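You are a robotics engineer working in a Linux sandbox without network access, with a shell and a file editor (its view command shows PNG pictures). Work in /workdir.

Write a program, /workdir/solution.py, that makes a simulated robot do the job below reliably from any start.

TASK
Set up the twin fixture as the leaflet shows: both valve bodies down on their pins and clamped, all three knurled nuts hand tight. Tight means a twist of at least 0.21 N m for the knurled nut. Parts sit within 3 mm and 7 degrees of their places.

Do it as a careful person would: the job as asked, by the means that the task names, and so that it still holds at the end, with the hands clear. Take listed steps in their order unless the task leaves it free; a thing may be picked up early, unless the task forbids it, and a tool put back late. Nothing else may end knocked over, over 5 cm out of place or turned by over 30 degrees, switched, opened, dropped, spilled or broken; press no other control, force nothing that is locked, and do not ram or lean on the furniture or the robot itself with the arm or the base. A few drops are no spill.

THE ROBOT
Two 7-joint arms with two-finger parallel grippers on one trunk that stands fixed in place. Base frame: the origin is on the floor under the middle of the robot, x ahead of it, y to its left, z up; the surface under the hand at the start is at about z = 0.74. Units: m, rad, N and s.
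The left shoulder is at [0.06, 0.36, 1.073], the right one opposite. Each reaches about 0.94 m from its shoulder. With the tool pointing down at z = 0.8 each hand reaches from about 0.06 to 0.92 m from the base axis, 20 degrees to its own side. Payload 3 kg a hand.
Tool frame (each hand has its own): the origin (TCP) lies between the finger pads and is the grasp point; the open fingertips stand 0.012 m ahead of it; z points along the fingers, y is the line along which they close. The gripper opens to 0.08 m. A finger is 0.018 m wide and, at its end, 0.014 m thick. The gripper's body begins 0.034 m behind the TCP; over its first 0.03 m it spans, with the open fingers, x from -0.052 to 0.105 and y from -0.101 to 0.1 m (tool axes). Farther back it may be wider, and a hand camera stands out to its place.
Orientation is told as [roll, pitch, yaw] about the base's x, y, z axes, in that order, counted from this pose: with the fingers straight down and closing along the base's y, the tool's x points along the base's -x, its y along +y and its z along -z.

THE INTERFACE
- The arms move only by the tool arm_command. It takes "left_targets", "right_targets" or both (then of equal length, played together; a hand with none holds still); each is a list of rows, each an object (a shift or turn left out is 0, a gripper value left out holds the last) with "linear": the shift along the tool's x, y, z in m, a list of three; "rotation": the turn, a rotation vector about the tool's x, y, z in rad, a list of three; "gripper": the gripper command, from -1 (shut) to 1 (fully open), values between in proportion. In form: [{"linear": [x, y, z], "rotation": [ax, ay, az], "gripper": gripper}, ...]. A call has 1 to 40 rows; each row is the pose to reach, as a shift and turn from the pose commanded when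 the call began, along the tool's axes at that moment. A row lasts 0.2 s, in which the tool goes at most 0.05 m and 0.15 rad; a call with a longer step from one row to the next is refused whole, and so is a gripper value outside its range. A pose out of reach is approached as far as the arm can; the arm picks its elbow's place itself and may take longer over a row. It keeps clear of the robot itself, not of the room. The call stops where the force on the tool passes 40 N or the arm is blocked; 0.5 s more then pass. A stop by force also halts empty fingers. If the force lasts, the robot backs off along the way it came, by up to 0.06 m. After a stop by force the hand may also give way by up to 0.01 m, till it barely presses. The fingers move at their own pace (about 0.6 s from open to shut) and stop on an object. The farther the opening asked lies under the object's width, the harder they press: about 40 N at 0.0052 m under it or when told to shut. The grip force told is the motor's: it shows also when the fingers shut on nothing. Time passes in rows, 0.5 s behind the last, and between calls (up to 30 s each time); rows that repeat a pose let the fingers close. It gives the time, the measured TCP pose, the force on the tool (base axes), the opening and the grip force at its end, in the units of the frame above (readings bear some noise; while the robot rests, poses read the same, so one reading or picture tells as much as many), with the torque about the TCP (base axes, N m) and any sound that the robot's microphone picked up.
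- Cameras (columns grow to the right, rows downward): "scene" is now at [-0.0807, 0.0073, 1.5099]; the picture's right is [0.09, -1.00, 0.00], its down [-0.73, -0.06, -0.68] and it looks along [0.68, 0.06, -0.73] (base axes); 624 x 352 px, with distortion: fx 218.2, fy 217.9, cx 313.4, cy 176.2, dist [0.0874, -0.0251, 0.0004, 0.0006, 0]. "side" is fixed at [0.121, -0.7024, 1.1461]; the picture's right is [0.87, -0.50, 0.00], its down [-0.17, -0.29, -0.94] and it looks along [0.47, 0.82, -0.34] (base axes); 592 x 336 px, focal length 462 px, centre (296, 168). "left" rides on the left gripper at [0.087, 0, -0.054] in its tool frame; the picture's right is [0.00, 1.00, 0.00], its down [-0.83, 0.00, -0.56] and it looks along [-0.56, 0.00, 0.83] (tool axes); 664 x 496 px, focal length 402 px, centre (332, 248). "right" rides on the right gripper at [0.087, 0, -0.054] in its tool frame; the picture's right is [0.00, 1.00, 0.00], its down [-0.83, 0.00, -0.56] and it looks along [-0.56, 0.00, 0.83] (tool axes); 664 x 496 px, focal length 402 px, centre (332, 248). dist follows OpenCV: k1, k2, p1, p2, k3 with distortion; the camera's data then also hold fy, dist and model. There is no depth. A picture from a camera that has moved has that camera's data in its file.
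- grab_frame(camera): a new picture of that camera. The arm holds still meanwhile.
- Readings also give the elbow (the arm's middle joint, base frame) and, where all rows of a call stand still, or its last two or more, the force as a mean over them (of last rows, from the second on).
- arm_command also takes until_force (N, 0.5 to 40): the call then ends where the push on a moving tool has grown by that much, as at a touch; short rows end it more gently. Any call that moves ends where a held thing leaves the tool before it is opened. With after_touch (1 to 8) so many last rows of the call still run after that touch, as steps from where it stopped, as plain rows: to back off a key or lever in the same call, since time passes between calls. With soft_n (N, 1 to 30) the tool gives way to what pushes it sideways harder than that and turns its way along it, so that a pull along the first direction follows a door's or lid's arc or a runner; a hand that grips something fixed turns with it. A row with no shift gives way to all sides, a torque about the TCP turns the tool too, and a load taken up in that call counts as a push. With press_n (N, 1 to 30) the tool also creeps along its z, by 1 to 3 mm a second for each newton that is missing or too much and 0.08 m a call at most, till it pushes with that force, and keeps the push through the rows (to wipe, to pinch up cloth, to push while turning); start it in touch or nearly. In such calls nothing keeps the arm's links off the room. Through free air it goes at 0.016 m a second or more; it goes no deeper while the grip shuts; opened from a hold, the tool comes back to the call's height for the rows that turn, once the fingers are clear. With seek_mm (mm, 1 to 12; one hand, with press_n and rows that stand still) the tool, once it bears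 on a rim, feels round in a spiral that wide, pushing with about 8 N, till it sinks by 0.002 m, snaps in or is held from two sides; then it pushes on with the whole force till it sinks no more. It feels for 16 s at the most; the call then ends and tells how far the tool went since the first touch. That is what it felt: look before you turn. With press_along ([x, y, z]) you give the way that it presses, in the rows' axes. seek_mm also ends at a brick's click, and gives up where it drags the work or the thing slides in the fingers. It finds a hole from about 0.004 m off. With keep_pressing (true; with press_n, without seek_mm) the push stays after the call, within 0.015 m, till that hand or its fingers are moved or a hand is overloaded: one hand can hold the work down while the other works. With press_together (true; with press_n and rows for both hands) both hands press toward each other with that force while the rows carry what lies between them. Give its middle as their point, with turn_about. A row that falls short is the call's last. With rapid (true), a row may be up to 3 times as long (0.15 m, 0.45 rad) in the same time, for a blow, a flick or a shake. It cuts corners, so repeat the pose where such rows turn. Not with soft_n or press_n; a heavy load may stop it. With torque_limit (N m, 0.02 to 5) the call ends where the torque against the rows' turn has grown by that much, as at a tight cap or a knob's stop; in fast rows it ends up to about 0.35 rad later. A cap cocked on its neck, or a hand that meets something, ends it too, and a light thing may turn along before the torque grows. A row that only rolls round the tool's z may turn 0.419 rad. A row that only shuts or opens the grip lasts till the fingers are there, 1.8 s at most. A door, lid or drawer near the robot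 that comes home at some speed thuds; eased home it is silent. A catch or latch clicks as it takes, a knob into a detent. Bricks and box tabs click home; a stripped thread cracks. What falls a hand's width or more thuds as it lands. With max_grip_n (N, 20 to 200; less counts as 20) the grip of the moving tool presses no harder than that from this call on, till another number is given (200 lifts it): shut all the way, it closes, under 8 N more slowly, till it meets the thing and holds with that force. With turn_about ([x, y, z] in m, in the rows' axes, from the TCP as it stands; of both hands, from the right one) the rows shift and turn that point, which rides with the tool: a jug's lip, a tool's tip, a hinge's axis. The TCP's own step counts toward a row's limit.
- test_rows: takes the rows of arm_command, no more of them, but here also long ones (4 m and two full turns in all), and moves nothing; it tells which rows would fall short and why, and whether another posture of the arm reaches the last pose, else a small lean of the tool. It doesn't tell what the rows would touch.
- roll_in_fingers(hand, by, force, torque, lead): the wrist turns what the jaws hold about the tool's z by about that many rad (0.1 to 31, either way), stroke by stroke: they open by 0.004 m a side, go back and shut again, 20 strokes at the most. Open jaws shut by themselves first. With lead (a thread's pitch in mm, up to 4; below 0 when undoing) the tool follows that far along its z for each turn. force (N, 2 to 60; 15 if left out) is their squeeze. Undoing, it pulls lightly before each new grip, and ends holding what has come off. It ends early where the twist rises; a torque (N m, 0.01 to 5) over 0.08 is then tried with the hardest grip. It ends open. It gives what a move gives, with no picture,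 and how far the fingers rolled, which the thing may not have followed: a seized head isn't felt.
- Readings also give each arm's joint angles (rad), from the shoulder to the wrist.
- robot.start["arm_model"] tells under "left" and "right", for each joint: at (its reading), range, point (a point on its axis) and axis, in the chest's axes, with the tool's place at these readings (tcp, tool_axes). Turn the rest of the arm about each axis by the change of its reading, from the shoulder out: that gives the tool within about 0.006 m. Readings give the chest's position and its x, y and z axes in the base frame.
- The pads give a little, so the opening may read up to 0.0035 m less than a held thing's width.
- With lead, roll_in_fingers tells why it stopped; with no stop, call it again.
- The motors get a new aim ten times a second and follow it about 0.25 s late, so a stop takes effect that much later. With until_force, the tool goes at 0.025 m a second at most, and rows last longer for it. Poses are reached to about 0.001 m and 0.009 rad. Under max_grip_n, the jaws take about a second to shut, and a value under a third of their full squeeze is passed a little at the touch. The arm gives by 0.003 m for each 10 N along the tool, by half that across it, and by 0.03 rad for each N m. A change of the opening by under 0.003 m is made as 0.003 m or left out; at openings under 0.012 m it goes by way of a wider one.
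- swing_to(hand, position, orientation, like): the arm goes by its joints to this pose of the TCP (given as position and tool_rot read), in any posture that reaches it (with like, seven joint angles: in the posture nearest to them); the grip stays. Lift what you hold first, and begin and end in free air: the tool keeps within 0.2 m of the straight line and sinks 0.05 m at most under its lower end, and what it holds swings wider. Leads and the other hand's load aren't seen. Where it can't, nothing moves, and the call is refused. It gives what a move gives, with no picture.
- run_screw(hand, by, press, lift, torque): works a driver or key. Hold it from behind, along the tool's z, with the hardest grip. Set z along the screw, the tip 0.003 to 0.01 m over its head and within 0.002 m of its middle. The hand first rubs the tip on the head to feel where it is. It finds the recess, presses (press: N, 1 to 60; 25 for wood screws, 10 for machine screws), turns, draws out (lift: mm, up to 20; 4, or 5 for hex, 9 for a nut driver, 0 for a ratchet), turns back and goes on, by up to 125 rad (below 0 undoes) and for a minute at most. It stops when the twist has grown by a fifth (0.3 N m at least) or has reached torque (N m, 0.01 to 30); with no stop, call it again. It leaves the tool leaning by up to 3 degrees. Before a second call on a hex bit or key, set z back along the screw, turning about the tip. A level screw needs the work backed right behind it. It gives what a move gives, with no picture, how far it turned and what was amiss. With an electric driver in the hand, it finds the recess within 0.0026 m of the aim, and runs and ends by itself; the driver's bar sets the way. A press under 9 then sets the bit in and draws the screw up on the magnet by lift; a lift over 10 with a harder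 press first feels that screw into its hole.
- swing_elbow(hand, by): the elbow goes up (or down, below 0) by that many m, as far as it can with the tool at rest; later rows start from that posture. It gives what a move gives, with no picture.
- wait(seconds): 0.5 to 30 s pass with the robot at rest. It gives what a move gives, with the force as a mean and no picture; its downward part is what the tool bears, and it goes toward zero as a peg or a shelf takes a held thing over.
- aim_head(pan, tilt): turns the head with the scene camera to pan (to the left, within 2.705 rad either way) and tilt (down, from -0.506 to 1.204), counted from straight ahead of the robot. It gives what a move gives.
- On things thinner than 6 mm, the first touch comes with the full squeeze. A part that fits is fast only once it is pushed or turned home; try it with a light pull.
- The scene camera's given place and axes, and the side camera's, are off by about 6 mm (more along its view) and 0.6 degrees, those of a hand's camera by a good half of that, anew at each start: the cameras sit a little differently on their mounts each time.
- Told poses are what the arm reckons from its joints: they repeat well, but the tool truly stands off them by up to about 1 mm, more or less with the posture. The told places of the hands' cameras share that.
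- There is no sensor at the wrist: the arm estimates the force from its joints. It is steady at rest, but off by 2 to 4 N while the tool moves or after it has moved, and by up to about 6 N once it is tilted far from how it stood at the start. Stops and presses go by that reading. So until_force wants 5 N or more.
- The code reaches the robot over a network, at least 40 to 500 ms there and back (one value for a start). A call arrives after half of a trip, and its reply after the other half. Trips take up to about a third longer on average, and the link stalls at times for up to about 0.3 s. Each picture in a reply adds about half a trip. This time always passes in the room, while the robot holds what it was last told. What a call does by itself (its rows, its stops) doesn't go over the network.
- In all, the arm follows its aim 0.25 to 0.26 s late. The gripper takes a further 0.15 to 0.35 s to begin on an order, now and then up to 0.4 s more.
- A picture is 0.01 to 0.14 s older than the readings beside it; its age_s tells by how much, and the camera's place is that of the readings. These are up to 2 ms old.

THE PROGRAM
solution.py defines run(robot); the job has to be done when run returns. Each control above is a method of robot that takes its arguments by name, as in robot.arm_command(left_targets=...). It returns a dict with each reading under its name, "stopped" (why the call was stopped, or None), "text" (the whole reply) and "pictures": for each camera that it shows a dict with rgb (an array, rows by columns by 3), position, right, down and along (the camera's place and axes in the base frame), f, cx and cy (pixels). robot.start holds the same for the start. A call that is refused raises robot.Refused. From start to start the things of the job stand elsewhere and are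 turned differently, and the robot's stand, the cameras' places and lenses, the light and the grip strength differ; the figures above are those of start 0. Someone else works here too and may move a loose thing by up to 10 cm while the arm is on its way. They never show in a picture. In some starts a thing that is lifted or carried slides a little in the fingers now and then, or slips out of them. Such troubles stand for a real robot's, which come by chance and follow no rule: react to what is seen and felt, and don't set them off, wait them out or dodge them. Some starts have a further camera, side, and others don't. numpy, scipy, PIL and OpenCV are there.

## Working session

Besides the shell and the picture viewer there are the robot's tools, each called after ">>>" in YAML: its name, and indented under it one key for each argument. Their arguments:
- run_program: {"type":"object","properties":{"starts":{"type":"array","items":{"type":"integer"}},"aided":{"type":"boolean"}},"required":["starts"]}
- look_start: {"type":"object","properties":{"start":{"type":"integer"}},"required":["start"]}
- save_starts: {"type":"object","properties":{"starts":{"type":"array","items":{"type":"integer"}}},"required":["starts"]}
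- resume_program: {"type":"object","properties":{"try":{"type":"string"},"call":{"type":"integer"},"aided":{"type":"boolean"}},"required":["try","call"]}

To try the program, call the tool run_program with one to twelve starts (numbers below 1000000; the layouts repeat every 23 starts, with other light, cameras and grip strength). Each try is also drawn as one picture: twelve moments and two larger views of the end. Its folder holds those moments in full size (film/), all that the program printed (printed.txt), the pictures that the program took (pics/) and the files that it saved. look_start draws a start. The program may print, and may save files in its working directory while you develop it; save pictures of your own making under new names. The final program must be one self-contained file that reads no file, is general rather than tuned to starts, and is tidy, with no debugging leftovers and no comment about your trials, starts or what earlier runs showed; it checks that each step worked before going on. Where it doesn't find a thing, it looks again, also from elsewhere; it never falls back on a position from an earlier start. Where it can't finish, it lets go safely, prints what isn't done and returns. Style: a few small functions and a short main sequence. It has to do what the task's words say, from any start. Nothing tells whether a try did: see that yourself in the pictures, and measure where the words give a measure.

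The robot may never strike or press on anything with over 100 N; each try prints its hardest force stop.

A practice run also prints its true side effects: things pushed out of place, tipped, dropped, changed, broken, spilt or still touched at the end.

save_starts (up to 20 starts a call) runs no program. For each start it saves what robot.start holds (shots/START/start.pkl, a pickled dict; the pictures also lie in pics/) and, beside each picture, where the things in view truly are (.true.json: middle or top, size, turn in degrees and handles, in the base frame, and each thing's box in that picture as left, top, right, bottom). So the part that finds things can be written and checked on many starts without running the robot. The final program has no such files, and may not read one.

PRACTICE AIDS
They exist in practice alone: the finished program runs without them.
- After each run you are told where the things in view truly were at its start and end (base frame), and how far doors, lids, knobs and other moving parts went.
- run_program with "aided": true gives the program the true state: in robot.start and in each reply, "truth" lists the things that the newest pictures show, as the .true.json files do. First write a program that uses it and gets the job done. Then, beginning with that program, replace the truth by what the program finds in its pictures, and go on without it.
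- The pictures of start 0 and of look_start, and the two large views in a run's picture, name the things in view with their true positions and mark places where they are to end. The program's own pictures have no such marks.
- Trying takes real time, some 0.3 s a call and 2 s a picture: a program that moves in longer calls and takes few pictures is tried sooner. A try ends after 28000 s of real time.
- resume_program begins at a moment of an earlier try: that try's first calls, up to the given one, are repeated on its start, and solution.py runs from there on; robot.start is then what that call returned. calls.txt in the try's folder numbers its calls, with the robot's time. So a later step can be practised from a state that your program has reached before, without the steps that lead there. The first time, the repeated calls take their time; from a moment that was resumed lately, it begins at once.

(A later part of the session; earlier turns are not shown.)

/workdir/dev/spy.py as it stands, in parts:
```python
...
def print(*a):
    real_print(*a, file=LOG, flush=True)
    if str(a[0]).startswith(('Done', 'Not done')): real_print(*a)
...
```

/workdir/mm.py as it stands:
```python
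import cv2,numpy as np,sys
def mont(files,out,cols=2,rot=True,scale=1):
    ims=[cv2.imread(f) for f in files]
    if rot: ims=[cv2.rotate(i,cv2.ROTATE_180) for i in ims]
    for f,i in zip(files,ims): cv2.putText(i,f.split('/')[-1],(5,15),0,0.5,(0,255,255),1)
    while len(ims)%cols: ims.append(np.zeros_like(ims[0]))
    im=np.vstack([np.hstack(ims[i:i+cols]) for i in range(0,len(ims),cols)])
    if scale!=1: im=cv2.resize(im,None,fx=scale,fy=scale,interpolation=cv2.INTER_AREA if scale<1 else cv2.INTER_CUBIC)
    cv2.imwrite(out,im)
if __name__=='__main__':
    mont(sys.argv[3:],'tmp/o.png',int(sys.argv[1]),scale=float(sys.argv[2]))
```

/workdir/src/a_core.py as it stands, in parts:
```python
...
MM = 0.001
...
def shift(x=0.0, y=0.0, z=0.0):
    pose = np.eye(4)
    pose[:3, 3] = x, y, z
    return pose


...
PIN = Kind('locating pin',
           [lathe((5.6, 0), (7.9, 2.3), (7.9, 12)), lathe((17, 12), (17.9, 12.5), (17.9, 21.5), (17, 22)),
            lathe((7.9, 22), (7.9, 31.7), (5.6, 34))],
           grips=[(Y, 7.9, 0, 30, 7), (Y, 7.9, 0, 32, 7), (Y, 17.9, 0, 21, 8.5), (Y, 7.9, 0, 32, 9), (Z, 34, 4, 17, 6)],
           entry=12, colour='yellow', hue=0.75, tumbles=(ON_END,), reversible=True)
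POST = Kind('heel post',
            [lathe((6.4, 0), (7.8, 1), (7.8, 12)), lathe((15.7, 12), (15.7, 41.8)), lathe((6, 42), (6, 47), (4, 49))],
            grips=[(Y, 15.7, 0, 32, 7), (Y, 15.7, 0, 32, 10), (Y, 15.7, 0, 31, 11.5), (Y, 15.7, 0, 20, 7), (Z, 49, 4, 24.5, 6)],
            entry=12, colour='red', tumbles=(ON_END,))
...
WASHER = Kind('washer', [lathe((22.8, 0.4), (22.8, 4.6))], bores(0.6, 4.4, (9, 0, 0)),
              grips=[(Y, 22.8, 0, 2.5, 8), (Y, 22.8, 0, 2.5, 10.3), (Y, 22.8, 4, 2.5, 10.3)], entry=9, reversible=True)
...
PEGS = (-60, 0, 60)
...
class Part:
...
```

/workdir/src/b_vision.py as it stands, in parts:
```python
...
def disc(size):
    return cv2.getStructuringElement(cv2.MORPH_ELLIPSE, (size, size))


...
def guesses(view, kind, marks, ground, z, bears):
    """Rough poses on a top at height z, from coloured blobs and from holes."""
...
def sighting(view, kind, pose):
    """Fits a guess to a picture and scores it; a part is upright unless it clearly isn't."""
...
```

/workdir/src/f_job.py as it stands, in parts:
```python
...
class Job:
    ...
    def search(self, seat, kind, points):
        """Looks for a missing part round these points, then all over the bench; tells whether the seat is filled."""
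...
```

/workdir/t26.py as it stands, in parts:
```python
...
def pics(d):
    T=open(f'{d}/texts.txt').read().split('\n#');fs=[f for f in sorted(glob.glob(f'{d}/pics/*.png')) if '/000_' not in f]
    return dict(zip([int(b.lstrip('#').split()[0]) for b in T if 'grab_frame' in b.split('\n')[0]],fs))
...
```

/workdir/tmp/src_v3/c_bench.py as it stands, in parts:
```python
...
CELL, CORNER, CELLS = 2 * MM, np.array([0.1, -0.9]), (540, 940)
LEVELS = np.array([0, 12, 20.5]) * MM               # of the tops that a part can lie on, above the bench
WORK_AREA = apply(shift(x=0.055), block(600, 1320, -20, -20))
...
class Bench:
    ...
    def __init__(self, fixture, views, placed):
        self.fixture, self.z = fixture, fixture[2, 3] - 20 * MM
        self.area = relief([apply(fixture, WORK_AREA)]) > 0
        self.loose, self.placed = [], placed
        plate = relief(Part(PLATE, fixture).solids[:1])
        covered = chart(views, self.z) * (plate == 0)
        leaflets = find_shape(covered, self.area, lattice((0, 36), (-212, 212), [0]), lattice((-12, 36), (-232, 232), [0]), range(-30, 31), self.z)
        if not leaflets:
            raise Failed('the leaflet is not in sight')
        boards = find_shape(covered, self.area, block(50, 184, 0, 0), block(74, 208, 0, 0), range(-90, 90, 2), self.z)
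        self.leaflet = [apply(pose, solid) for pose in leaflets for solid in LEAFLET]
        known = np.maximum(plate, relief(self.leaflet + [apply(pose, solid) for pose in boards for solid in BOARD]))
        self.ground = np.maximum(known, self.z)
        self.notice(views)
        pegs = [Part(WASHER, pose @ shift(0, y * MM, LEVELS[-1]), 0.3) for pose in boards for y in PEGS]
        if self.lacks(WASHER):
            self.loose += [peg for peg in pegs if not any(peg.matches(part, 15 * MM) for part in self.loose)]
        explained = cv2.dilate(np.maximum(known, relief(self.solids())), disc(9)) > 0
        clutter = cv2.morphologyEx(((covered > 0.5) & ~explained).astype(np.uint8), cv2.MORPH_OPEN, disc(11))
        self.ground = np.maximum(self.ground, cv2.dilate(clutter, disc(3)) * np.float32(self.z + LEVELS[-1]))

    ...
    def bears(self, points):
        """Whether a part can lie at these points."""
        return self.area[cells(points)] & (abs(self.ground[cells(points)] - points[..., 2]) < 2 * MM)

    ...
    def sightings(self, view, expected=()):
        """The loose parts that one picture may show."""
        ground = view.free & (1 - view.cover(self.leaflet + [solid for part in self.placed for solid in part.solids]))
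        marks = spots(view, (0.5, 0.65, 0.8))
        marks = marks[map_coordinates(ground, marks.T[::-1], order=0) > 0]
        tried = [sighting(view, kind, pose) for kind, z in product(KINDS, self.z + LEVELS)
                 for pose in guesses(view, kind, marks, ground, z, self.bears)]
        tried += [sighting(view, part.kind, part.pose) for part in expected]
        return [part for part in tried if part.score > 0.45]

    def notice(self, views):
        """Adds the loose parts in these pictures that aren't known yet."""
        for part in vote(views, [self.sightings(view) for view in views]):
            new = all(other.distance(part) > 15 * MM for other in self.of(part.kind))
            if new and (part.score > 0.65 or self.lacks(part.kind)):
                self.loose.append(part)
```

```bash
cd /workdir; python3 brief.py runs/015_start13 runs/015_start3 | grep -v "feel False \[.* -3" | grep -v PROBE| cut -c1-300 | head -90
```

```text
===== runs/015_start13
#35 t65 survey [590.2 0.5 760. 0. leaflet 20 [('loca', 4), ('valv', 2), ('heel', 2), ('brid', 1), ('stra', 2), ('wash', 3), ('knur', 3)]
#62 t148 locating pin left c1.1 w8 (0.712,0.255,0.037) y-15 p-0 st0.580 w0.7 -> (0.590,0.028,0.045) y-75 p-0 st0.543 w0.0
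locating pin: the grip missed
#75 t173 seated False [0. 0. 0.] 0.0
#75 t173 seated False [0. 0. 0.] 0.0
#75 t173 seated False [0. 0. 0.] 0.0
#75 t173 search -> False [(([662. , 207.1, 748.9]), 0.76, 0), (([733.5, 326.9, 748.9]), 0.79, 0)] TRUE [([0.662, 0.206, 0.749], 90), ([0.59, -0.028, 0.765], 0), ([0.59, -0.072, 0.765], 0), ([0.733, 0.327, 0.749], 90)]
#76 t173 locating pin STOPOVER left c15.4 w18 (0.736,0.335,0.016) y-106 p-30 st0.633 w-1.0 -> (0.565,-0.155,0.045) y-135 p60 st0.680 w-0.8
#100 t248 locating pin ROUGH STOPOVER left c50.1 w34 (0.671,0.199,0.014) y-40 p-0 st0.555 w0.3 -> (0.720,0.433,0.014) y-40 p-0 st0.587 w-0.0
#110 t290 locating pin STOPOVER left c15.9 w18 (0.714,0.448,0.016) y-111 p-30 st0.641 w-1.3 -> (0.565,-0.155,0.045) y-135 p60 st0.680 w-0.8
#112 t298 located [2.9 4.6 0. ] 12.5deg sc 0.76 loose 14 true [(([-0.6, 0.1, 0.1]), 146.0, 90)]
#118 t319 in hand [ 0.7 0.6 -2.8] [-0. 1.7 -0. ] sc 1.00 w 16.3 true [(([-1.1, 0.2, 0.9]), 123.0, 0)]
#148 t390 valve body left c0.6 w50 (0.485,0.338,0.018) y-31 p-0 st0.355 w0.3 -> (0.590,0.051,0.048) y-90 p-0 st0.532 w-0.3
#154 t405 STOP [494. 220.7 813. ] 0.0125 stopped in row 11 (left hand): the held thing left the tool
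valve body: stopped in row 11 (left hand): the held thing left the tool
#162 t419 seated False [ 0.2 -0.3 0. ] 0.18
#162 t419 seated False [ 0.4 -0.6 0. ] 0.18
#162 t419 seated False [-0.2 -0.5 0. ] 0.08
#162 t419 search -> False [(([493.3, 246. , 750. ]), 1.0, 1)] TRUE [([0.493, 0.246, 0.75], 0), ([0.591, -0.05, 0.78], 0)]
#214 t539 strap clamp right c2.0 w26 (0.478,-0.211,0.014) y-79 p-0 st0.374 w-2.5 -> (0.590,-0.111,0.064) y90 p-0 st0.502 w0.3
#222 t564 in hand [-0. 0.9 -5. ] [ 0. -3. 0.2] sc 0.86 w 25.6 true [(([-0.2, -0.8, 0.3]), 90.0, 3)]
#241 t611 washer right c0.0 w23 (0.651,-0.434,0.031) y47 p-0 st0.516 w0.2 -> (0.590,-0.104,0.077) y90 p-0 st0.503 w0.3
#253 t636 washer right c0.0 w23 (0.639,-0.375,0.031) y61 p-0 st0.500 w0.3 -> (0.590,0.000,0.077) y90 p-0 st0.555 w0.2
#266 t662 washer right c0.0 w23 (0.626,-0.316,0.031) y61 p-0 st0.490 w0.2 -> (0.590,0.104,0.077) y90 p-0 st0.619 w0.1
#275 t688 feel False [ 0.2 0.2 -2.8] F [0.1, -0.7, -1.0]
#333 t1252 twist 0.36 |43| 43 48 42 39 47 |0|
#345 t1268 twist 0.34 |43| 30 39 44 39 54 |0|
#380 t1312 twist 0.37 |42| 36 29 21 32 25 15 35 32 40 40 30 16 9 26 24 25 16 9 4 17 20 32 29 42 42 33 45 |0|
#309 t1051 knurled nut right c0.0 w30 (0.717,-0.230,0.018) y78 p-0 st0.592 w0.4 -> (0.590,0.104,0.093) y90 p-0 st0.618 w0.1
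Done: all parts are seated and the nuts are tight.
park: the arm fell short
#532 t1454 end
===== runs/015_start3
#35 t58 survey [589.1 199.1 759.8 0. leaflet 20 [('loca', 4), ('valv', 2), ('heel', 2), ('brid', 1), ('stra', 2), ('wash', 3), ('knur', 3)]
#72 t149 locating pin ROUGH STOPOVER left c43.8 w19 (0.509,0.284,0.014) y-10 p-0 st0.384 w0.8 -> (0.430,0.320,0.014) y-10 p-0 st0.305 w0.7
locating pin: the grip missed
#85 t185 seated False [0. 0. 0.] 0.0
#85 t185 seated False [0. 0. 0.] 0.0
#85 t185 seated False [0. 0. 0.] 0.0
#85 t185 search -> False [(([450.9, 333.7, 748.7]), 0.73, 0)] TRUE [([0.451, 0.334, 0.749], 90), ([0.59, 0.172, 0.765], 0), ([0.59, 0.228, 0.765], 0), ([0.59, 0.128, 0.765], 0)]
#86 t185 locating pin STOPOVER left c15.1 w18 (0.448,0.341,0.016) y-67 p-30 st0.303 w-0.3 -> (0.607,0.042,0.045) y-105 p60 st0.641 w-0.5
#200 t452 washer right c0.2 w23 (0.717,-0.177,0.031) y-15 p-0 st0.601 w-1.3 -> (0.589,0.095,0.077) y90 p-0 st0.612 w0.1
#208 t475 feel False [-0.4 0.1 -2.4] F [-0.7, 2.8, 1.3]
#212 t477 washer right c0.1 w23 (0.754,-0.128,0.031) y56 p-0 st0.651 w-0.1 -> (0.589,0.199,0.077) y90 p-0 st0.683 w-0.0
#214 t482 located [-5.1 2.8 0. ] 0.0deg sc 0.68 loose 5 true [(([2.1, 1.2, 0.4]), -122.0, 0)]
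washer: something is in the way
#222 t496 seated False [0. 0. 0.] 0.0
#222 t496 seated False [0. 0. 0.] 0.0
#222 t496 seated False [0. 0. 0.] 0.0
#222 t496 search -> False [(([787.6, -78.3, 762.6]), 0.3, 1), (([ 749.2, -125.9, 762.6]), 0.61, 1)] TRUE [([0.783, -0.073, 0.763], 0), ([0.751, -0.124, 0.763], 0)]
#223 t496 washer right c0.7 w23 (0.787,-0.079,0.031) y41 p-5 st0.683 w-0.4 -> (0.589,0.198,0.077) y105 p-5 st0.674 w0.2
#225 t501 located [-6.6 4. 0. ] 0.0deg sc 0.78 loose 5 true [(([2. , 1.2, 0.4]), -122.0, 0)]
washer: something is in the way
#233 t514 seated False [0. 0. 0.] 0.0
#233 t514 seated False [0. 0. 0.] 0.0
#233 t514 seated False [0. 0. 0.] 0.0
#233 t514 search -> False [(([ 749.2, -125.9, 762.6]), 0.61, 1), (([781.1, -74.4, 762.6]), 0.65, 1)] TRUE [([0.783, -0.073, 0.763], 0), ([0.751, -0.124, 0.763], 0)]
#234 t514 washer right c0.4 w23 (0.749,-0.126,0.031) y151 p-0 st0.647 w1.5 -> (0.589,0.199,0.077) y75 p-0 st0.683 w-0.3
#243 t541 feel False [-0.5 -0. -2.8] F [0.4, -0.1, -0.2]
#247 t544 washer STOPOVER right c4.6 w23 (0.781,-0.074,0.033) y121 p-0 st0.694 w1.0 -> (0.468,-0.000,0.012) y90 p-0 st0.470 w0.1
#259 t578 washer left c1.5 w23 (0.468,-0.000,0.012) y-90 p-0 st0.470 w-0.1 -> (0.590,0.303,0.080) y-45 p-0 st0.447 w0.1
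#267 t600 feel False [ 0.6 0.3 -2.8] F [-1.2, 0.3, -0.9]
#272 t608 knurled nut right c0.0 w30 (0.733,-0.274,0.018) y60 p-0 st0.600 w0.1 -> (0.589,0.095,0.093) y90 p-0 st0.610 w0.1
#274 t614 located [-0.5 0.8 0. ] 0.0deg sc 0.53 loose 3 true [(([ 2.9, 1.6, -0. ]), 54.0, 0)]
#414 t1246 twist 0.29 |32| 9 14 16 4 11 -2 1 1 4 15 31 22 22 13 11 16 13 32 28 20 17 15 18 24 20 27 34 32 |0| -13 |32| 14 19 27 29 28 36 30 26 22 20 18 17 10 4 8 10 13 4 8 -7 2 2 3 -2 -9 -11 -8 12 |0| -5 |32| -11 -11 -5 10 15 24 24 26 28 29 29 22 24 18 18 20 15 13 18 15 15 11 2 4 -2 -13 -22 -9 |0| -
#512 t1334 twist 0.34 |32| 30 34 34 32 38 32 31 29 25 35 22 21 28 23 25 17 21 14 15 18 16 8 2 0 -1 -1 -1 -8 |0| -13 |32| 3 -7 -5 -7 -7 -9 10 20 28 32 40 39 33 31 20 14 12 22 8 12 9 3 6 8 5 12 6 4 |0| -14 |32| -4 3 6 1 5 4 -9 -5 -18 -7 3 17 22 36 26 34 36 39 25 30 29 28 22 22 12 12 9 13 |0| -20
#541 t1363 twist 0.36 |32| 11 23 17 17 16 5 2 -11 -2 -17 -10 -8 -7 -9 -5 22 20 39 34 46 33 42 |0|
#304 t975 knurled nut left c0.0 w30 (0.383,-0.115,0.018) y-135 p-0 st0.498 w-0.6 -> (0.590,0.303,0.093) y-45 p-0 st0.446 w0.1
Done: all parts are seated and the nuts are tight.
#689 t1484 end
```

```bash
cd /workdir; python3 - <<'E'
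import re,glob,numpy as np
for d in sorted(glob.glob('runs/015_*')):
    L=[l for l in open(d+'/log.txt') if 'PROBE' in l]
    o=[]
    for l in L:
        m=re.search(r'PROBE (open.|shut.) (\[.*?\]) (\[.*?\])',l)
        if m:
            T=np.array(eval(m[2]));o.append(f'{m[1]} mean {T.mean():.0f} sd {T.std():.0f} pk {np.convolve(T,np.ones(5)/5,"valid").max():.0f}/{np.convolve(T,np.ones(5)/5,"valid").min():.0f}'+(' '+m[3] if m[3]!='[]' else ''))
        elif 'force' in l:o.append(l.split('PROBE')[1].strip())
    print(d[9:],' | '.join(o))
E
grep -n "fell short" -B12 runs/015_start13/log.txt | tail -5 | cut -c1-200; tail -12 runs/015_start13/texts.txt | cut -c1-700
```

```text
start1 open- mean 4 sd 4 pk 7/1 | open+ mean 4 sd 6 pk 7/-0 | force 30.0 | shut- mean -16 sd 11 pk -11/-27 [-54.0, -47.0, -40.0, -33.0, -26.0] | shut+ mean 33 sd 14 pk 48/10 [-33.0, -39.0, -46.0, -52.0, -58.0, -60.0, -61.0, -61.0, -61.0, -62.0, -63.0, -63.0] | open+ mean 4 sd 6 pk 9/-1
start11 open- mean 8 sd 7 pk 13/2 | open+ mean 6 sd 5 pk 8/3 | force 21.1 | shut- mean -9 sd 8 pk -1/-14 [23.0, None, None, 27.0, 33.0] | shut+ mean 22 sd 12 pk 33/7 [28.0, None, None, 15.0, 15.0, 15.0, 15.0, 14.0, 13.0, 13.0, 13.0, None] | open+ mean 4 sd 5 pk 9/-2
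start12 open- mean 4 sd 4 pk 5/2 | open+ mean 2 sd 6 pk 6/0 | force 43.7 | shut- mean -13 sd 7 pk -8/-17 [-159.0, -153.0, -146.0, -139.0, -132.0] | shut+ mean 30 sd 12 pk 45/15 [-139.0, -145.0, -152.0, -159.0, -165.0, -171.0, -172.0, -172.0, -177.0, 177.0, 171.0, 165.0] | open+ mean -3 sd 6 pk 4/-10
start13 open- mean 3 sd 5 pk 7/-1 | open+ mean 7 sd 4 pk 10/6 | force 42.6 | shut- mean -8 sd 9 pk -0/-18 [-174.0, -167.0, -161.0, -153.0, -147.0] | shut+ mean 36 sd 16 pk 53/9 [-153.0, -159.0, -165.0, -171.0, -177.0, 176.0, 171.0, 170.0, 170.0, 169.0, 169.0, 168.0] | open+ mean -2 sd 5 pk 4/-7
start15 open- mean -8 sd 6 pk -6/-10 | open+ mean -9 sd 9 pk -5/-14 | force 44.1 | shut- mean -29 sd 11 pk -20/-41 [-93.0, -87.0, -80.0, -73.0, -66.0] | shut+ mean 18 sd 20 pk 50/-2 [-73.0, -78.0, -78.0, -83.0, -90.0, -96.0, -102.0, -108.0, -113.0, -115.0, -115.0, -115.0] | open+ mean -7 sd 8 pk 1/-12
start18 
start19 open- mean 6 sd 9 pk 10/-0 | open+ mean 2 sd 7 pk 9/-3 | force 40.0 | shut- mean -9 sd 9 pk -3/-15 [-88.0, -81.0, -74.0, -67.0, -60.0] | shut+ mean 36 sd 11 pk 47/24 [-64.0, -71.0, -77.0, -84.0, -90.0, -97.0, -103.0, -110.0, -116.0, -122.0, -128.0, -134.0] | open+ mean 7 sd 7 pk 13/3
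start20 open- mean 3 sd 6 pk 7/-2 | open+ mean 3 sd 8 pk 8/-1 | force 44.6 | shut- mean -22 sd 15 pk -11/-36 [131.0, 133.0, 139.0, 146.0, 153.0] | shut+ mean 35 sd 15 pk 58/15 [148.0, 142.0, 136.0, 129.0, 123.0, 120.0, 119.0, 119.0, 119.0, 118.0, 117.0, 116.0] | open+ mean -2 sd 7 pk 3/-6
start22 open- mean -9 sd 5 pk -4/-13 | open+ mean -13 sd 7 pk -9/-18 | force 36.6 | shut- mean -27 sd 14 pk -21/-40 [-95.0, -92.0, -85.0, -78.0, -71.0] | shut+ mean 30 sd 13 pk 44/6 [-77.0, -84.0, -90.0, -97.0, -102.0, -107.0, -108.0, -108.0, -109.0, -109.0, -110.0, -111.0] | open+ mean -13 sd 9 pk -4/-19
start3 open- mean -13 sd 7 pk -4/-17 | open+ mean -16 sd 4 pk -13/-17 | force 32.3 | shut- mean -40 sd 16 pk -21/-57 [111.0, 112.0, 112.0, 116.0, 122.0] | shut+ mean 12 sd 13 pk 27/-8 [119.0, 115.0, 114.0, 114.0, 114.0, 114.0, 112.0, 112.0, 112.0, 112.0, 111.0, 110.0] | open+ mean -14 sd 4 pk -10/-20
start7 open- mean -2 sd 7 pk 6/-8 | open+ mean -2 sd 11 pk 10/-16 | force 28.2 | shut- mean -13 sd 8 pk -6/-21 [-60.0, -54.0, -47.0, -40.0, -33.0] | shut+ mean 27 sd 15 pk 49/12 [-34.0, -40.0, -46.0, -53.0, -59.0, -66.0, -72.0, -76.0, -77.0, -77.0, -77.0, -78.0] | open+ mean 6 sd 8 pk 19/-3
start8 open- mean -12 sd 3 pk -9/-15 | open+ mean -12 sd 4 pk -9/-15 | force 27.4 | shut- mean -18 sd 13 pk -6/-30 [-31.0, -30.0, -30.0, -30.0, -29.0] | shut+ mean 14 sd 13 pk 33/-3 [-29.0, -30.0, -30.0, -30.0, -30.0, -30.0, -30.0, -30.0, -30.0, -31.0, -31.0, -31.0] | open+ mean -3 sd 8 pk 8/-15
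132-#442 t1376    PROBE shut- [3, -3, -24, -24, -9, -14, -19, -7, -6, -11, 4, -3, -1, 3, -4] [-174.0, -167.0, -161.0, -153.0, -147.0] [88, 85, 85, 85, 85, 85, 85, 85, 85, 85, 85, 85, 85, 85, 85]
133-#490 t1409    PROBE shut+ [25, 17, 17, 26, 28, 31, 33, 35, 34, 30, 48, 49, 48, 56, 48, 53, 50, 50, 58, 52, 51, 47, 44, 41, 45, 34, 22, 27, 20, 8, -5, -3, 29, 48, 55, 62] [-153.0, -159.0, -165.0, -
134-#528 t1444    PROBE open+ [-5, -6, -11, -9, -3, -3, -8, -6, -11, -5, 2, -4, 0, 1, 1, -3, -2, -1, -7, -10, -9, -3, -2, -1, -7, -2, -1, 6, 3, 3, 7, 1, 4, 4, 4, 2] [] 
135-Done: all parts are seated and the nuts are tight.
136:park: the arm fell short
right_position: [0.3533, -0.5804, 1.082]
right_tool_rot: [-0.007, -0.002, 0.007]
right_force: [-0.2, -0.3, -0.4]
right_wrist_torque: [-0.13, 0.1, -0.04]
right_width: 0.0797
right_finger_force: 0.0
right_joint angles: [-0.091, -0.658, -0.496, 2.59, -0.326, 1.164, -0.37]
right_elbow: [-0.0789, -0.3871, 1.368]
left joints allow a turn about the tool's z of: [4.014, -3.665]
chest position: [-0.0001, -0.0, 1.0731]
chest axes: [[1.0, 0.0, 0.0], [0.0, 1.0, 0.0], [0.0, 0.0, 1.0]]
head pan, tilt: [0.033, 0.871]
```

```bash
cd /workdir; cat t14.py | head -30; python3 - <<'E'
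import re,glob,numpy as np,collections,os
S=collections.defaultdict(list)
for d in sorted(glob.glob('runs/01[45]_*')):
    f=d+'/log.txt' if os.path.exists(d+'/log.txt') else d+'/printed.txt'
    first=False
    for l in open(f):
        m=re.match(r'#\d+ t\d+ ([a-z ]+?) (ROUGH )?(STOPOVER )?(left|right) c',l)
        if m:k=m[1];first=True
        if 'in hand' in l and first:
            first=False;S[k].append((float(re.search(r'sc ([\d.]+)',l)[1]),d[5:],l.split()[0]))
for k,v in S.items():
    v.sort();print(k,len(v),np.median([x[0] for x in v]),v[:7])
E
```

```text
from off import *
class R:
    start=pickle.load(open('shots/0/start.pkl','rb'))
def desc(h,p):return f'({p[0,3]:.3f},{p[1,3]:.3f},{p[2,3]-.74:.3f}) yaw {np.degrees(wrap(yaw_of(p))):4.0f} pitch {np.degrees(np.arctan2(p[2,0],-p[2,2])):3.0f} st {h.stretch(p):.3f} w {wrap(yaw_of(p)-h.bearing(p)):.1f}'
def bench(s):
    f=f'tmp/bench_{s}.pkl'
    V,cal=load(s)
    if os.path.exists(f):
        B=Bench.__new__(Bench);B.__dict__=pickle.load(open(f,'rb'));B.loose=[Part(KINDS[k],p,sc) for k,p,sc in B.loose];return B
    B=Bench(cal['left'][1],V,[]);d=dict(B.__dict__);d['loose']=[(KINDS.index(p.kind),p.pose,p.score) for p in B.loose];pickle.dump(d,open(f,'wb'));return B
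if __name__=='__main__':
  for k in KINDS:print(k.name,len(holds(k)[0]),end='; ')
  for s in map(int,sys.argv[1:]):
    B=bench(s);H=[Hand(R,'left'),Hand(R,'right')];print('==',s,B.fixture[:2,3])
    for kind,y,z,yaw in STEPS:
        seat=Part(kind,B.fixture@shift(0,y*MM,z*MM)@turn(z=yaw));goal=Part(kind,raised(seat.pose,LET_GO.get(kind,0)))
        for i in range(4):
            t0=time.time();P=sorted(B.of(kind),key=lambda p:p.middle[1])
            try:m=next_move(B,H,P,goal)
            except Failed:m=None
            if m is None:print('NO PLAN',kind.name,[p.middle for p in P]);break
            if m.cost>2 or m.goal is not goal:print(f'{kind.name[:6]} {"" if m.goal is goal else "STOP"} {m.hand.name[0]} c{m.cost:.1f} w{m.width*1e3:.0f}',desc(m.hand,m.take),'->',desc(m.hand,m.give),f'{time.time()-t0:.1f}s')
            B.loose.remove(m.part)
            if m.goal is goal:break
            B.loose.append(m.goal)
        B.placed.append(seat)
locating pin 121 0.79 [(0.12, '015_start1', '#85'), (0.43, '014_start2', '#59'), (0.44, '014_start1', '#87'), (0.48, '014_start3', '#219'), (0.52, '014_start4', '#149'), (0.54, '014_start2', '#72'), (0.54, '014_start9', '#70')]
heel post 46 0.825 [(0.1, '015_start1', '#282'), (0.6, '014_start10', '#141'), (0.62, '015_start20', '#116'), (0.64, '014_start3', '#275'), (0.65, '014_start3', '#260'), (0.67, '014_start2', '#190'), (0.67, '014_start9', '#195')]
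valve body 46 0.88 [(0.68, '014_start2', '#162'), (0.72, '014_start9', '#170'), (0.75, '014_start9', '#128'), (0.76, '014_start10', '#114'), (0.76, '015_start15', '#107'), (0.77, '014_start21', '#120'), (0.78, '015_start8', '#105')]
bridge clamp 21 0.81 [(0.65, '015_start7', '#157'), (0.71, '014_start2', '#219'), (0.73, '015_start13', '#209'), (0.73, '015_start19', '#205'), (0.74, '015_start11', '#152'), (0.74, '015_start3', '#168'), (0.76, '014_start11', '#169')]
strap clamp 47 0.76 [(0.56, '014_start9', '#233'), (0.62, '015_start19', '#243'), (0.64, '015_start15', '#173'), (0.67, '015_start3', '#194'), (0.68, '014_start17', '#201'), (0.68, '014_start3', '#329'), (0.68, '015_start12', '#170')]
washer 65 0.8 [(0.11, '015_start11', '#225'), (0.43, '014_start3', '#412'), (0.5, '015_start1', '#411'), (0.56, '014_start9', '#270'), (0.61, '014_start3', '#400'), (0.63, '014_start11', '#241'), (0.64, '015_start19', '#282')]
knurled nut 70 0.81 [(0.08, '015_start20', '#222'), (0.53, '014_start3', '#453'), (0.54, '014_start2', '#420'), (0.55, '014_start9', '#313'), (0.61, '015_start20', '#284'), (0.62, '014_start3', '#468'), (0.65, '015_start11', '#267')]
```

```bash
cd /workdir; grep -n "in hand" runs/015_start20/log.txt | grep "w 28" | head -3 | cut -c1-200; cat > t32.py <<'E'
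from t16 import *
from t26 import pics
fs=[]
for d,n in (('015_start1',85),('015_start1',128),('015_start1',282)):
    fs.append(pics('runs/'+d)[n])
import re
n=[int(l.split()[0][1:]) for l in open('runs/015_start20/log.txt') if 'in hand' in l and 'w 28' in l][0]
fs.append(pics('runs/015_start20')[n]);print(fs)
os.system('python3 mm.py 2 1 '+' '.join(fs))
E
python3 t32.py
```

```text
78:#222 t550    in hand [0. 0. 0.] [0. 0. 0.] sc 0.08 w 28.2  true [(array([ -1.9,  -5.2, -11.1]), 180.0, 1)]
80:#225 t554    in hand [0. 0. 0.] [0. 0. 0.] sc 0.04 w 28.2  true [(array([ -2.1,  -4.2, -11.5]), -180.0, 0)]
82:#228 t558    in hand [0. 0. 0.] [0. 0. 0.] sc 0.05 w 28.2  true [(array([ -2.1,  -4.4, -11.6]), -180.0, 0)]
['runs/015_start1/pics/108_left.png', 'runs/015_start1/pics/155_left.png', 'runs/015_start1/pics/325_left.png', 'runs/015_start20/pics/260_right.png']
```

View /workdir/tmp/o.png

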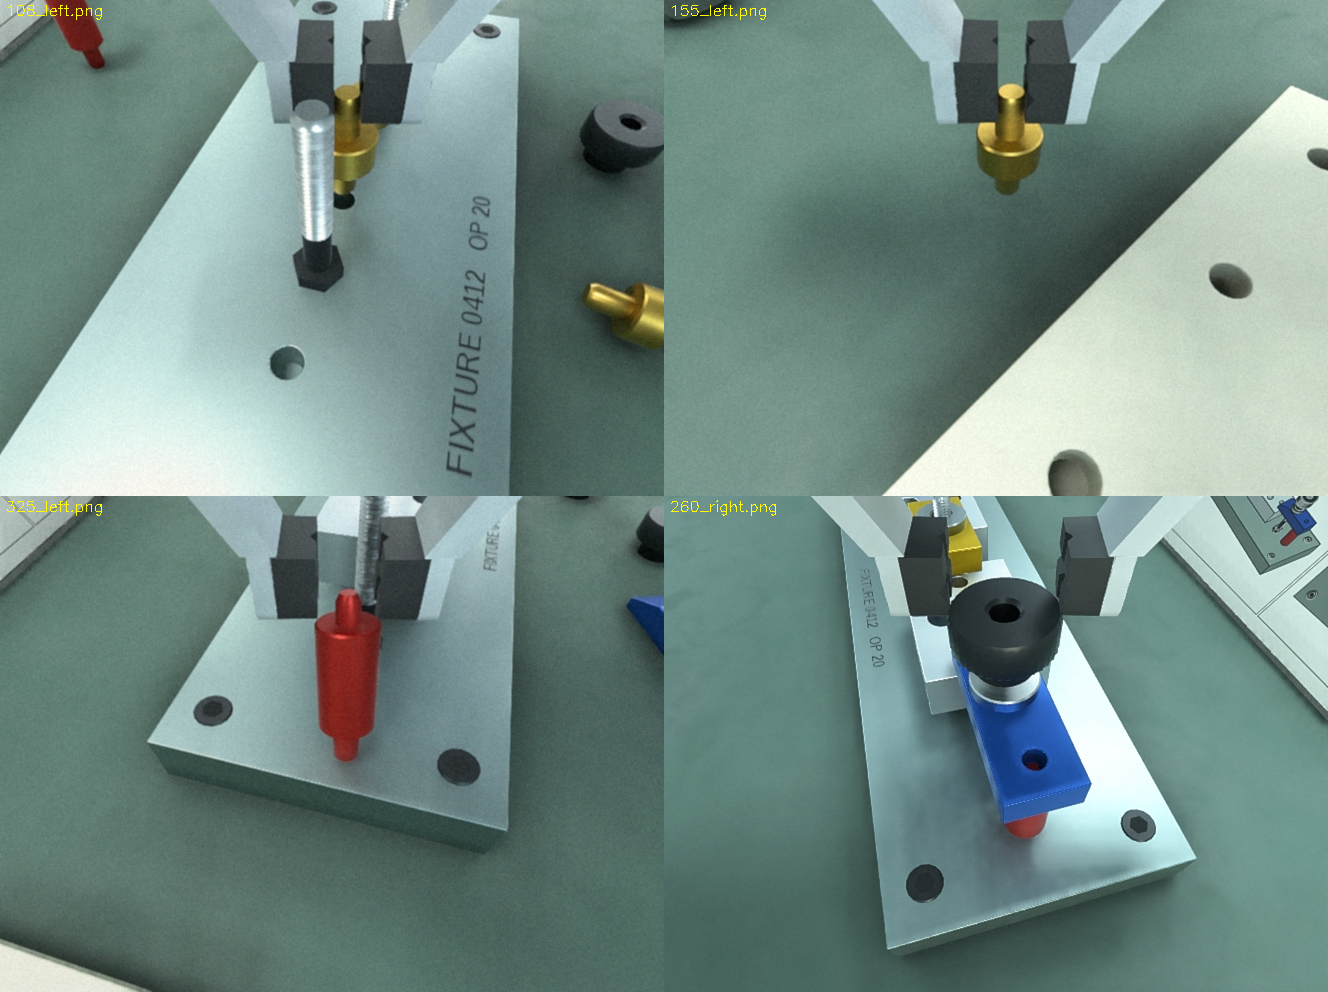

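```bash
cd /workdir; grep -n "^#2[12][0-9] \|^#23[0-9] " runs/015_start11/log.txt | cut -c1-220; sed -n 74,80p runs/015_start20/log.txt | cut -c1-200
```

```text
73:#217 t468    seated False [0. 0. 0.] 0.0 
74:#217 t468    seated False [0. 0. 0.] 0.0 
75:#217 t468    seated False [0. 0. 0.] 0.0 
76:#217 t468    search -> False [(array([ 838.8, -147.9,  763.4]), 0.45, 1)] TRUE [([0.838, -0.147, 0.763], 0), ([0.69, -0.004, 0.804], 0)]
77:#218 t468 washer right c4.3 w23 (0.836,-0.148,0.031) y0 p-20 st0.667 w-1.0 -> (0.688,0.202,0.078) y30 p-20 st0.696 w-1.0
78:#220 t479    located [0.1 0.  0. ] 0.0deg sc 0.89 loose 4  true [(array([-1. ,  0.9, -0.4]), -96.0, 0)]
79:#225 t492    in hand [0. 0. 0.] [ 0. -0.  0.] sc 0.11 w 22.1  true [(array([-0.5,  0.3, -0.1]), -68.0, 2)]
80:#226 t496    feel False [ 0.9 -0.2 -0.2] F [-1.0, -2.5, 4.0]
81:#229 t499    seated True [0.6 0.5 0.1] 0.73  true [(array([ 0. ,  0.4, -0.9]), -68.0, 0)]
82:#230 t499 knurled nut right c0.0 w30 (0.694,-0.348,0.019) y43 p-0 st0.557 w-0.0 -> (0.690,-0.004,0.093) y75 p-0 st0.636 w0.0
83:#232 t505    located [0.3 0.4 0. ] 0.0deg sc 0.66 loose 3  true [(array([-0.3,  0. , -0.8]), -60.0, 0)]
84:#237 t518    in hand [0.1 0.3 0.1] [-0.   0.3  0. ] sc 0.84 w 28.9 
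85:#238 t521    feel False [ 1.2 -0.  -0.3] F [-2.2, -1.3, 4.0]
86:#239 t582    roll [689.8  -3.9 828.7] 18.5 7 None
#211 t525    feel False [ 0.9  0.6 -2.4] F [0.1, 0.4, 0.8]
#214 t528    seated True [ 0.4 -0.4  0.1] 0.73  true [(array([-0.8, -1. , -0.2]), -91.0, 0)]
#215 t528 knurled nut right c0.0 w30 (0.504,-0.390,0.018) y45 p-0 st0.373 w0.1 -> (0.641,-0.104,0.093) y75 p-0 st0.548 w0.1
#217 t536    located [0.1 0.3 0. ] 0.0deg sc 0.71 loose 3  true [(array([-0.4, -0.1, -0.1]), 161.0, 0)]
#222 t550    in hand [0. 0. 0.] [0. 0. 0.] sc 0.08 w 28.2  true [(array([ -1.9,  -5.2, -11.1]), 180.0, 1)]
#223 t553    feel True [ 1.2  0.9 11.8] F [0.2, 1.7, -1.5]
#225 t554    in hand [0. 0. 0.] [0. 0. 0.] sc 0.04 w 28.2  true [(array([ -2.1,  -4.2, -11.5]), -180.0, 0)]
```

```bash
cd /workdir; head -20 runs/015_start18/log.txt | cut -c1-200; python3 - <<'E'
from t26 import *
d='runs/015_start18';P=pics(d);print({k:v.split('/')[-1] for k,v in list(P.items())[:28]})
ks=sorted(P)
os.system('python3 mm.py 2 1 '+' '.join(P[n] for n in (ks[0],ks[1],ks[2],[k for k in ks if k>63][0])))
E
```

```text
#35 t67 survey [639.6   0.  760.2   0.    0.    0. ] [array([ 0.4, -0.6, -2.1, -0.1,  0.1,  0.3]), array([-2.1,  3.6,  6.6, -0.3, -0.3, -0.1])] [-0.7  0.1 -0.3  0.   0.  -0.1] leaflet 20 [('loca', 4),
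#36 t67 locating pin left c0.9 w8 (0.760,0.097,0.037) y-15 p-0 st0.666 w0.9 -> (0.640,-0.072,0.045) y-75 p-0 st0.640 w0.1
#38 t91    located [-0.2  0.1  0. ] 0.0deg sc 0.95 loose 17  true [(array([-0. , -0.3, -0.2]), 118.0, 0)]
#43 t103    in hand [-0.1 -0.1 -0.1] [ 0.  -0.2  0. ] sc 0.81 w 6.8  true [(array([ 0.7, -0.2,  0.1]), 54.0, 0)]
#44 t108    feel False [ 0.9 -0.4 -0.1] F [-1.6, 1.5, 6.0]
#47 t111    seated True [ 0.4 -0.3 -0. ] 0.84  true [(array([ 0.4, -0. , -0.2]), 54.0, 0)]
#49 t118 locating pin right c0.6 w8 (0.474,0.173,0.037) y90 p-0 st0.594 w-0.1 -> (0.640,-0.028,0.045) y75 p-0 st0.586 w0.0
#51 t126    located [-0.1  1.8  0. ] 0.0deg sc 0.91 loose 16  true [(array([ 0.1, -0.9, -0.2]), 106.0, 0)]
#56 t138    in hand [-0.2  0.2  0. ] [-0.1  0.3 -0. ] sc 0.88 w 6.8  true [(array([ 0.7, -0.5, -0.8]), 91.0, 1)]
#57 t143    feel True [ 0.2 -0.6 -0.2] F [-2.3, 0.1, 0.3]
#60 t146    seated True [ 0.2  0.1 -0.1] 0.87  true [(array([ 0.4, -0. , -0.2]), 91.0, 0)]
#62 t153 locating pin left c0.6 w8 (0.746,0.348,0.037) y-44 p-0 st0.605 w0.0 -> (0.640,0.028,0.045) y-75 p-0 st0.585 w-0.0
#64 t159    located [ 1.1 -6.6  0. ] 0.0deg sc 0.65 loose 15  true [(array([-2.4,  3.2,  5.8]), -128.0, 0)]
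locating pin: the grip missed
#75 t179    seated False [0. 0. 0.] 0.0 
#75 t179    seated False [0. 0. 0.] 0.0 
#75 t179    seated False [0. 0. 0.] 0.0 
#75 t179    search -> False [(array([603.8, 443.2, 757.2]), 0.93, 1), (array([745.4, 345.9, 757.2]), 1.0, 1)] TRUE [([0.603, 0.443, 0.757], 0), ([0.744, 0.344, 0.763], 0), ([0.64, -0.072, 0.765], 0), 
#76 t179 locating pin left c0.6 w8 (0.604,0.443,0.037) y-30 p-0 st0.471 w0.1 -> (0.640,0.028,0.045) y-90 p-0 st0.585 w-0.3
#78 t185    located [-0.9  0.2  0. ] 0.0deg sc 0.93 loose 15  true [(array([ 0.1, -0.4, -0.2]), -7.0, 0)]
{3: '004_left.png', 5: '006_left.png', 7: '009_left.png', 9: '011_left.png', 12: '015_right.png', 14: '018_right.png', 16: '020_right.png', 18: '023_right.png', 20: '025_right.png', 22: '028_right.png', 24: '030_right.png', 26: '033_right.png', 29: '037_left.png', 31: '040_left.png', 33: '042_left.png', 35: '045_left.png', 38: '049_left.png', 43: '056_left.png', 47: '061_left.png', 51: '067_right.png', 56: '073_right.png', 60: '078_right.png', 64: '083_left.png', 71: '091_left.png', 73: '093_left.png', 75: '096_left.png', 78: '099_left.png', 83: '106_left.png'}
```

View /workdir/tmp/o.png

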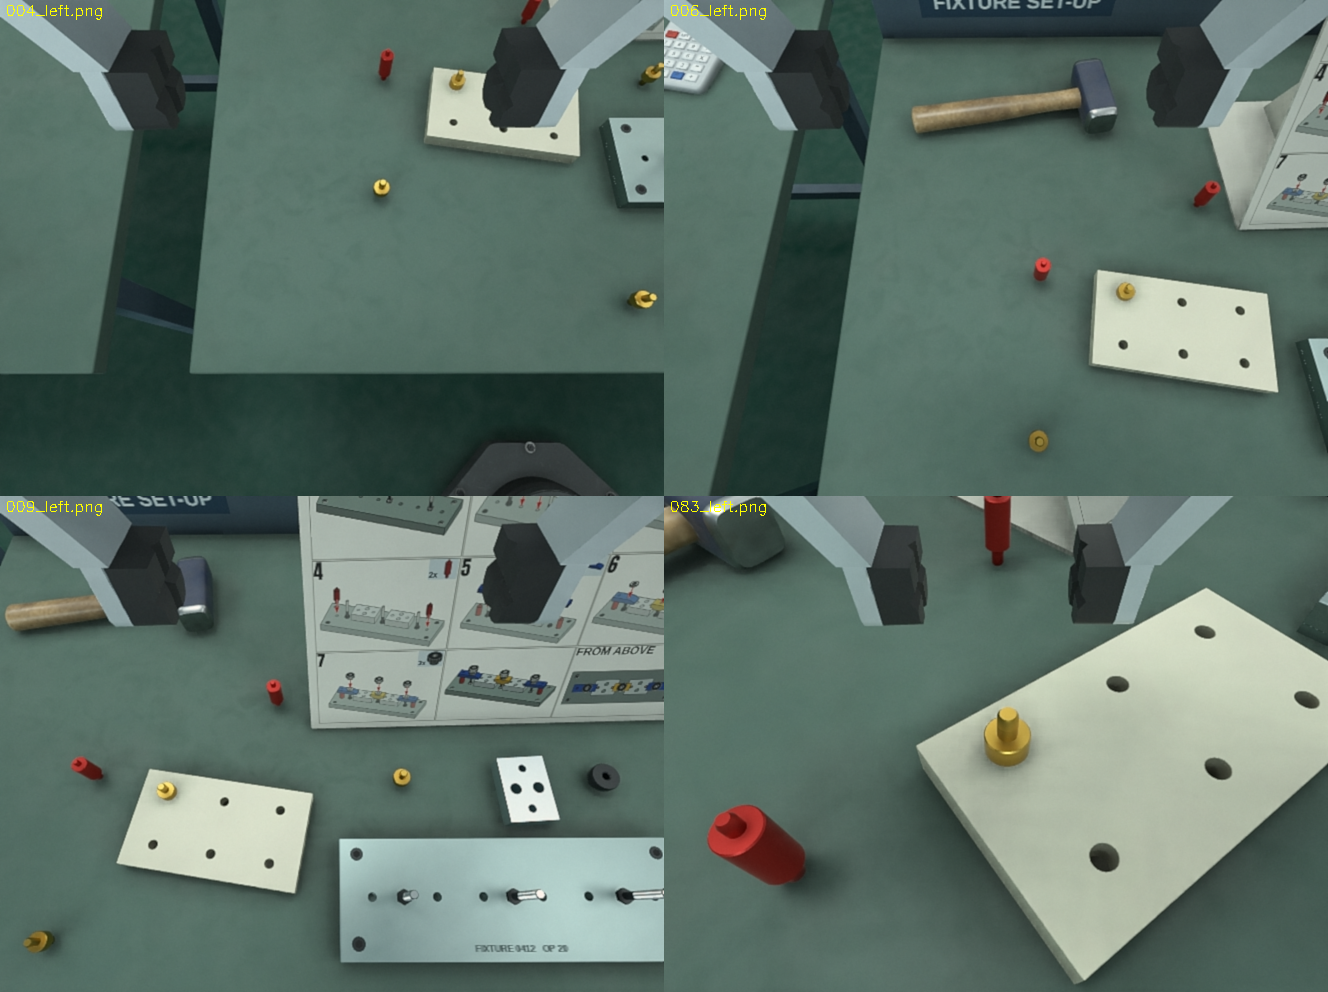

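```bash
cd /workdir; rm -rf tmp/src_v4; cp -r src tmp/src_v4; python3 - <<'E'
import re
def sub(f,a,b):
    s=open(f).read();assert s.count(a)==1,(f,a,s.count(a));open(f,'w').write(s.replace(a,b))
c='src/c_bench.py'
sub(c,"LEVELS = np.array([0, 12, 20.5]) * MM               # of the tops that a part can lie on, above the bench",
"""RACK, PEG, STEM = 18 * MM, 20.5 * MM, 12 * MM       # the heights of the pins' rack, the washers' pegs and a pin's foot
LEVELS = np.array([0, 12 * MM, RACK, PEG])          # of the tops that a part can lie on, above the bench""")
sub(c,"""        self.ground = np.maximum(known, self.z)
        self.notice(views)
        pegs = [Part(WASHER, pose @ shift(0, y * MM, LEVELS[-1]), 0.3) for pose in boards for y in PEGS]""",
"""        rack = cv2.dilate(cv2.erode(np.uint8((covered > 0.5) & (known == 0)), disc(35)), disc(27))
        self.ground = np.maximum(known, self.z + RACK * np.float32(rack))
        self.notice(views)
        pegs = [Part(WASHER, pose @ shift(0, y * MM, PEG), 0.3) for pose in boards for y in PEGS]""")
sub(c,"np.float32(self.z + LEVELS[-1]))","np.float32(self.z + RACK))")
sub(c,"- points[..., 2]) < 2 * MM)","- points[..., 2]) < 1.5 * MM)")
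sub(c,"""        tried += [sighting(view, part.kind, part.pose) for part in expected]""",
"""        sunk = [Part(kind, pose) for kind, z in product((PIN, POST), self.z + LEVELS[2:] - STEM)
                for pose in guesses(view, kind, marks, ground, z, lambda foot: self.bears(foot + [0, 0, STEM])) if pose[2, 2] > 0.9]
        tried += [sighting(view, part.kind, part.pose) for part in (*sunk, *expected)]""")
E
grep -n "LEVELS" src/*.py; cat t15.py t13.py | head -60; ls tmp/*.pkl | head -80
```

```text
src/c_bench.py:7:LEVELS = np.array([0, 12 * MM, RACK, PEG])          # of the tops that a part can lie on, above the bench
src/c_bench.py:102:        tried = [sighting(view, kind, pose) for kind, z in product(KINDS, self.z + LEVELS)
src/c_bench.py:104:        sunk = [Part(kind, pose) for kind, z in product((PIN, POST), self.z + LEVELS[2:] - STEM)
from t14 import *
B=bench(16);h=Hand(R,'left');p=max(B.of(PIN),key=lambda p:p.middle[0]);print(p.middle*1e3,[t['centre'] for t in truth(16) if t['centre'][0]>.9]);maps=B.heights(without=p)
for H,d in((32,7),(32,9),(32,10),(33,10)):
 for yaw in (-4,10,20,176,190):
  for pit in (25,30,35,40,45):
    P=tool_pose(p.pose[:3,3]+[0,0,H*MM],np.radians(yaw),np.radians(pit)*(1 if yaw>90 else -1))@shift(z=-d*MM)
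    if h.stretch(P)<.719:
        f,r=h.room(P,.008+PLAY,maps.tight,maps);w=np.stack(h.wrist(P),-2)
        print(H,d,desc(h,P),np.array([gaps(P,HAND,maps.roomy),gaps(P,HAND,np.full(CELLS,.74)),*(w[:,2]-WRIST_RADIUS-maps.wide[cells(w)])])*1e3)
print(np.vstack(B.leaflet[:1])*1e3)
from off import *
TT=[]
for s in map(int,sys.argv[1:]):
    V,cal=load(s);plate=cal['left'][1]
    c=chart(V,0.74)
    im=np.repeat((c*255).astype(np.uint8)[::-1,::-1,None],3,2)
    TT.append(cv2.resize(im,(664,382),interpolation=cv2.INTER_AREA))
    W=[V[i] for i in (2,5,8,12)]
    TT.append(cv2.resize(np.vstack([np.hstack([v.raw for v in W]),np.hstack([v.raw*(1-v.masks['bench'][...,None]) for v in W])]),(996,382),interpolation=cv2.INTER_AREA))
    print(s,V[0].bench_colour,V[1].bench_colour)
cv2.imwrite('tmp/o.png',np.vstack([np.hstack(TT[i:i+2]) for i in range(0,len(TT),2)])[...,::-1])
tmp/E0.pkl
tmp/bench_12.pkl
tmp/bench_14.pkl
tmp/bench_16.pkl
tmp/bench_17.pkl
tmp/bench_2.pkl
tmp/bench_3.pkl
tmp/bench_4.pkl
tmp/bench_6.pkl
tmp/cal12.pkl
tmp/cal14.pkl
tmp/cal16.pkl
tmp/cal17.pkl
tmp/cal2.pkl
tmp/cal2_12.pkl
tmp/cal2_14.pkl
tmp/cal2_16.pkl
tmp/cal2_17.pkl
tmp/cal2_2.pkl
tmp/cal2_3.pkl
tmp/cal2_4.pkl
tmp/cal2_6.pkl
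tmp/cal3.pkl
tmp/cal4.pkl
tmp/cal6.pkl
tmp/inhand.pkl
tmp/marks.pkl
```

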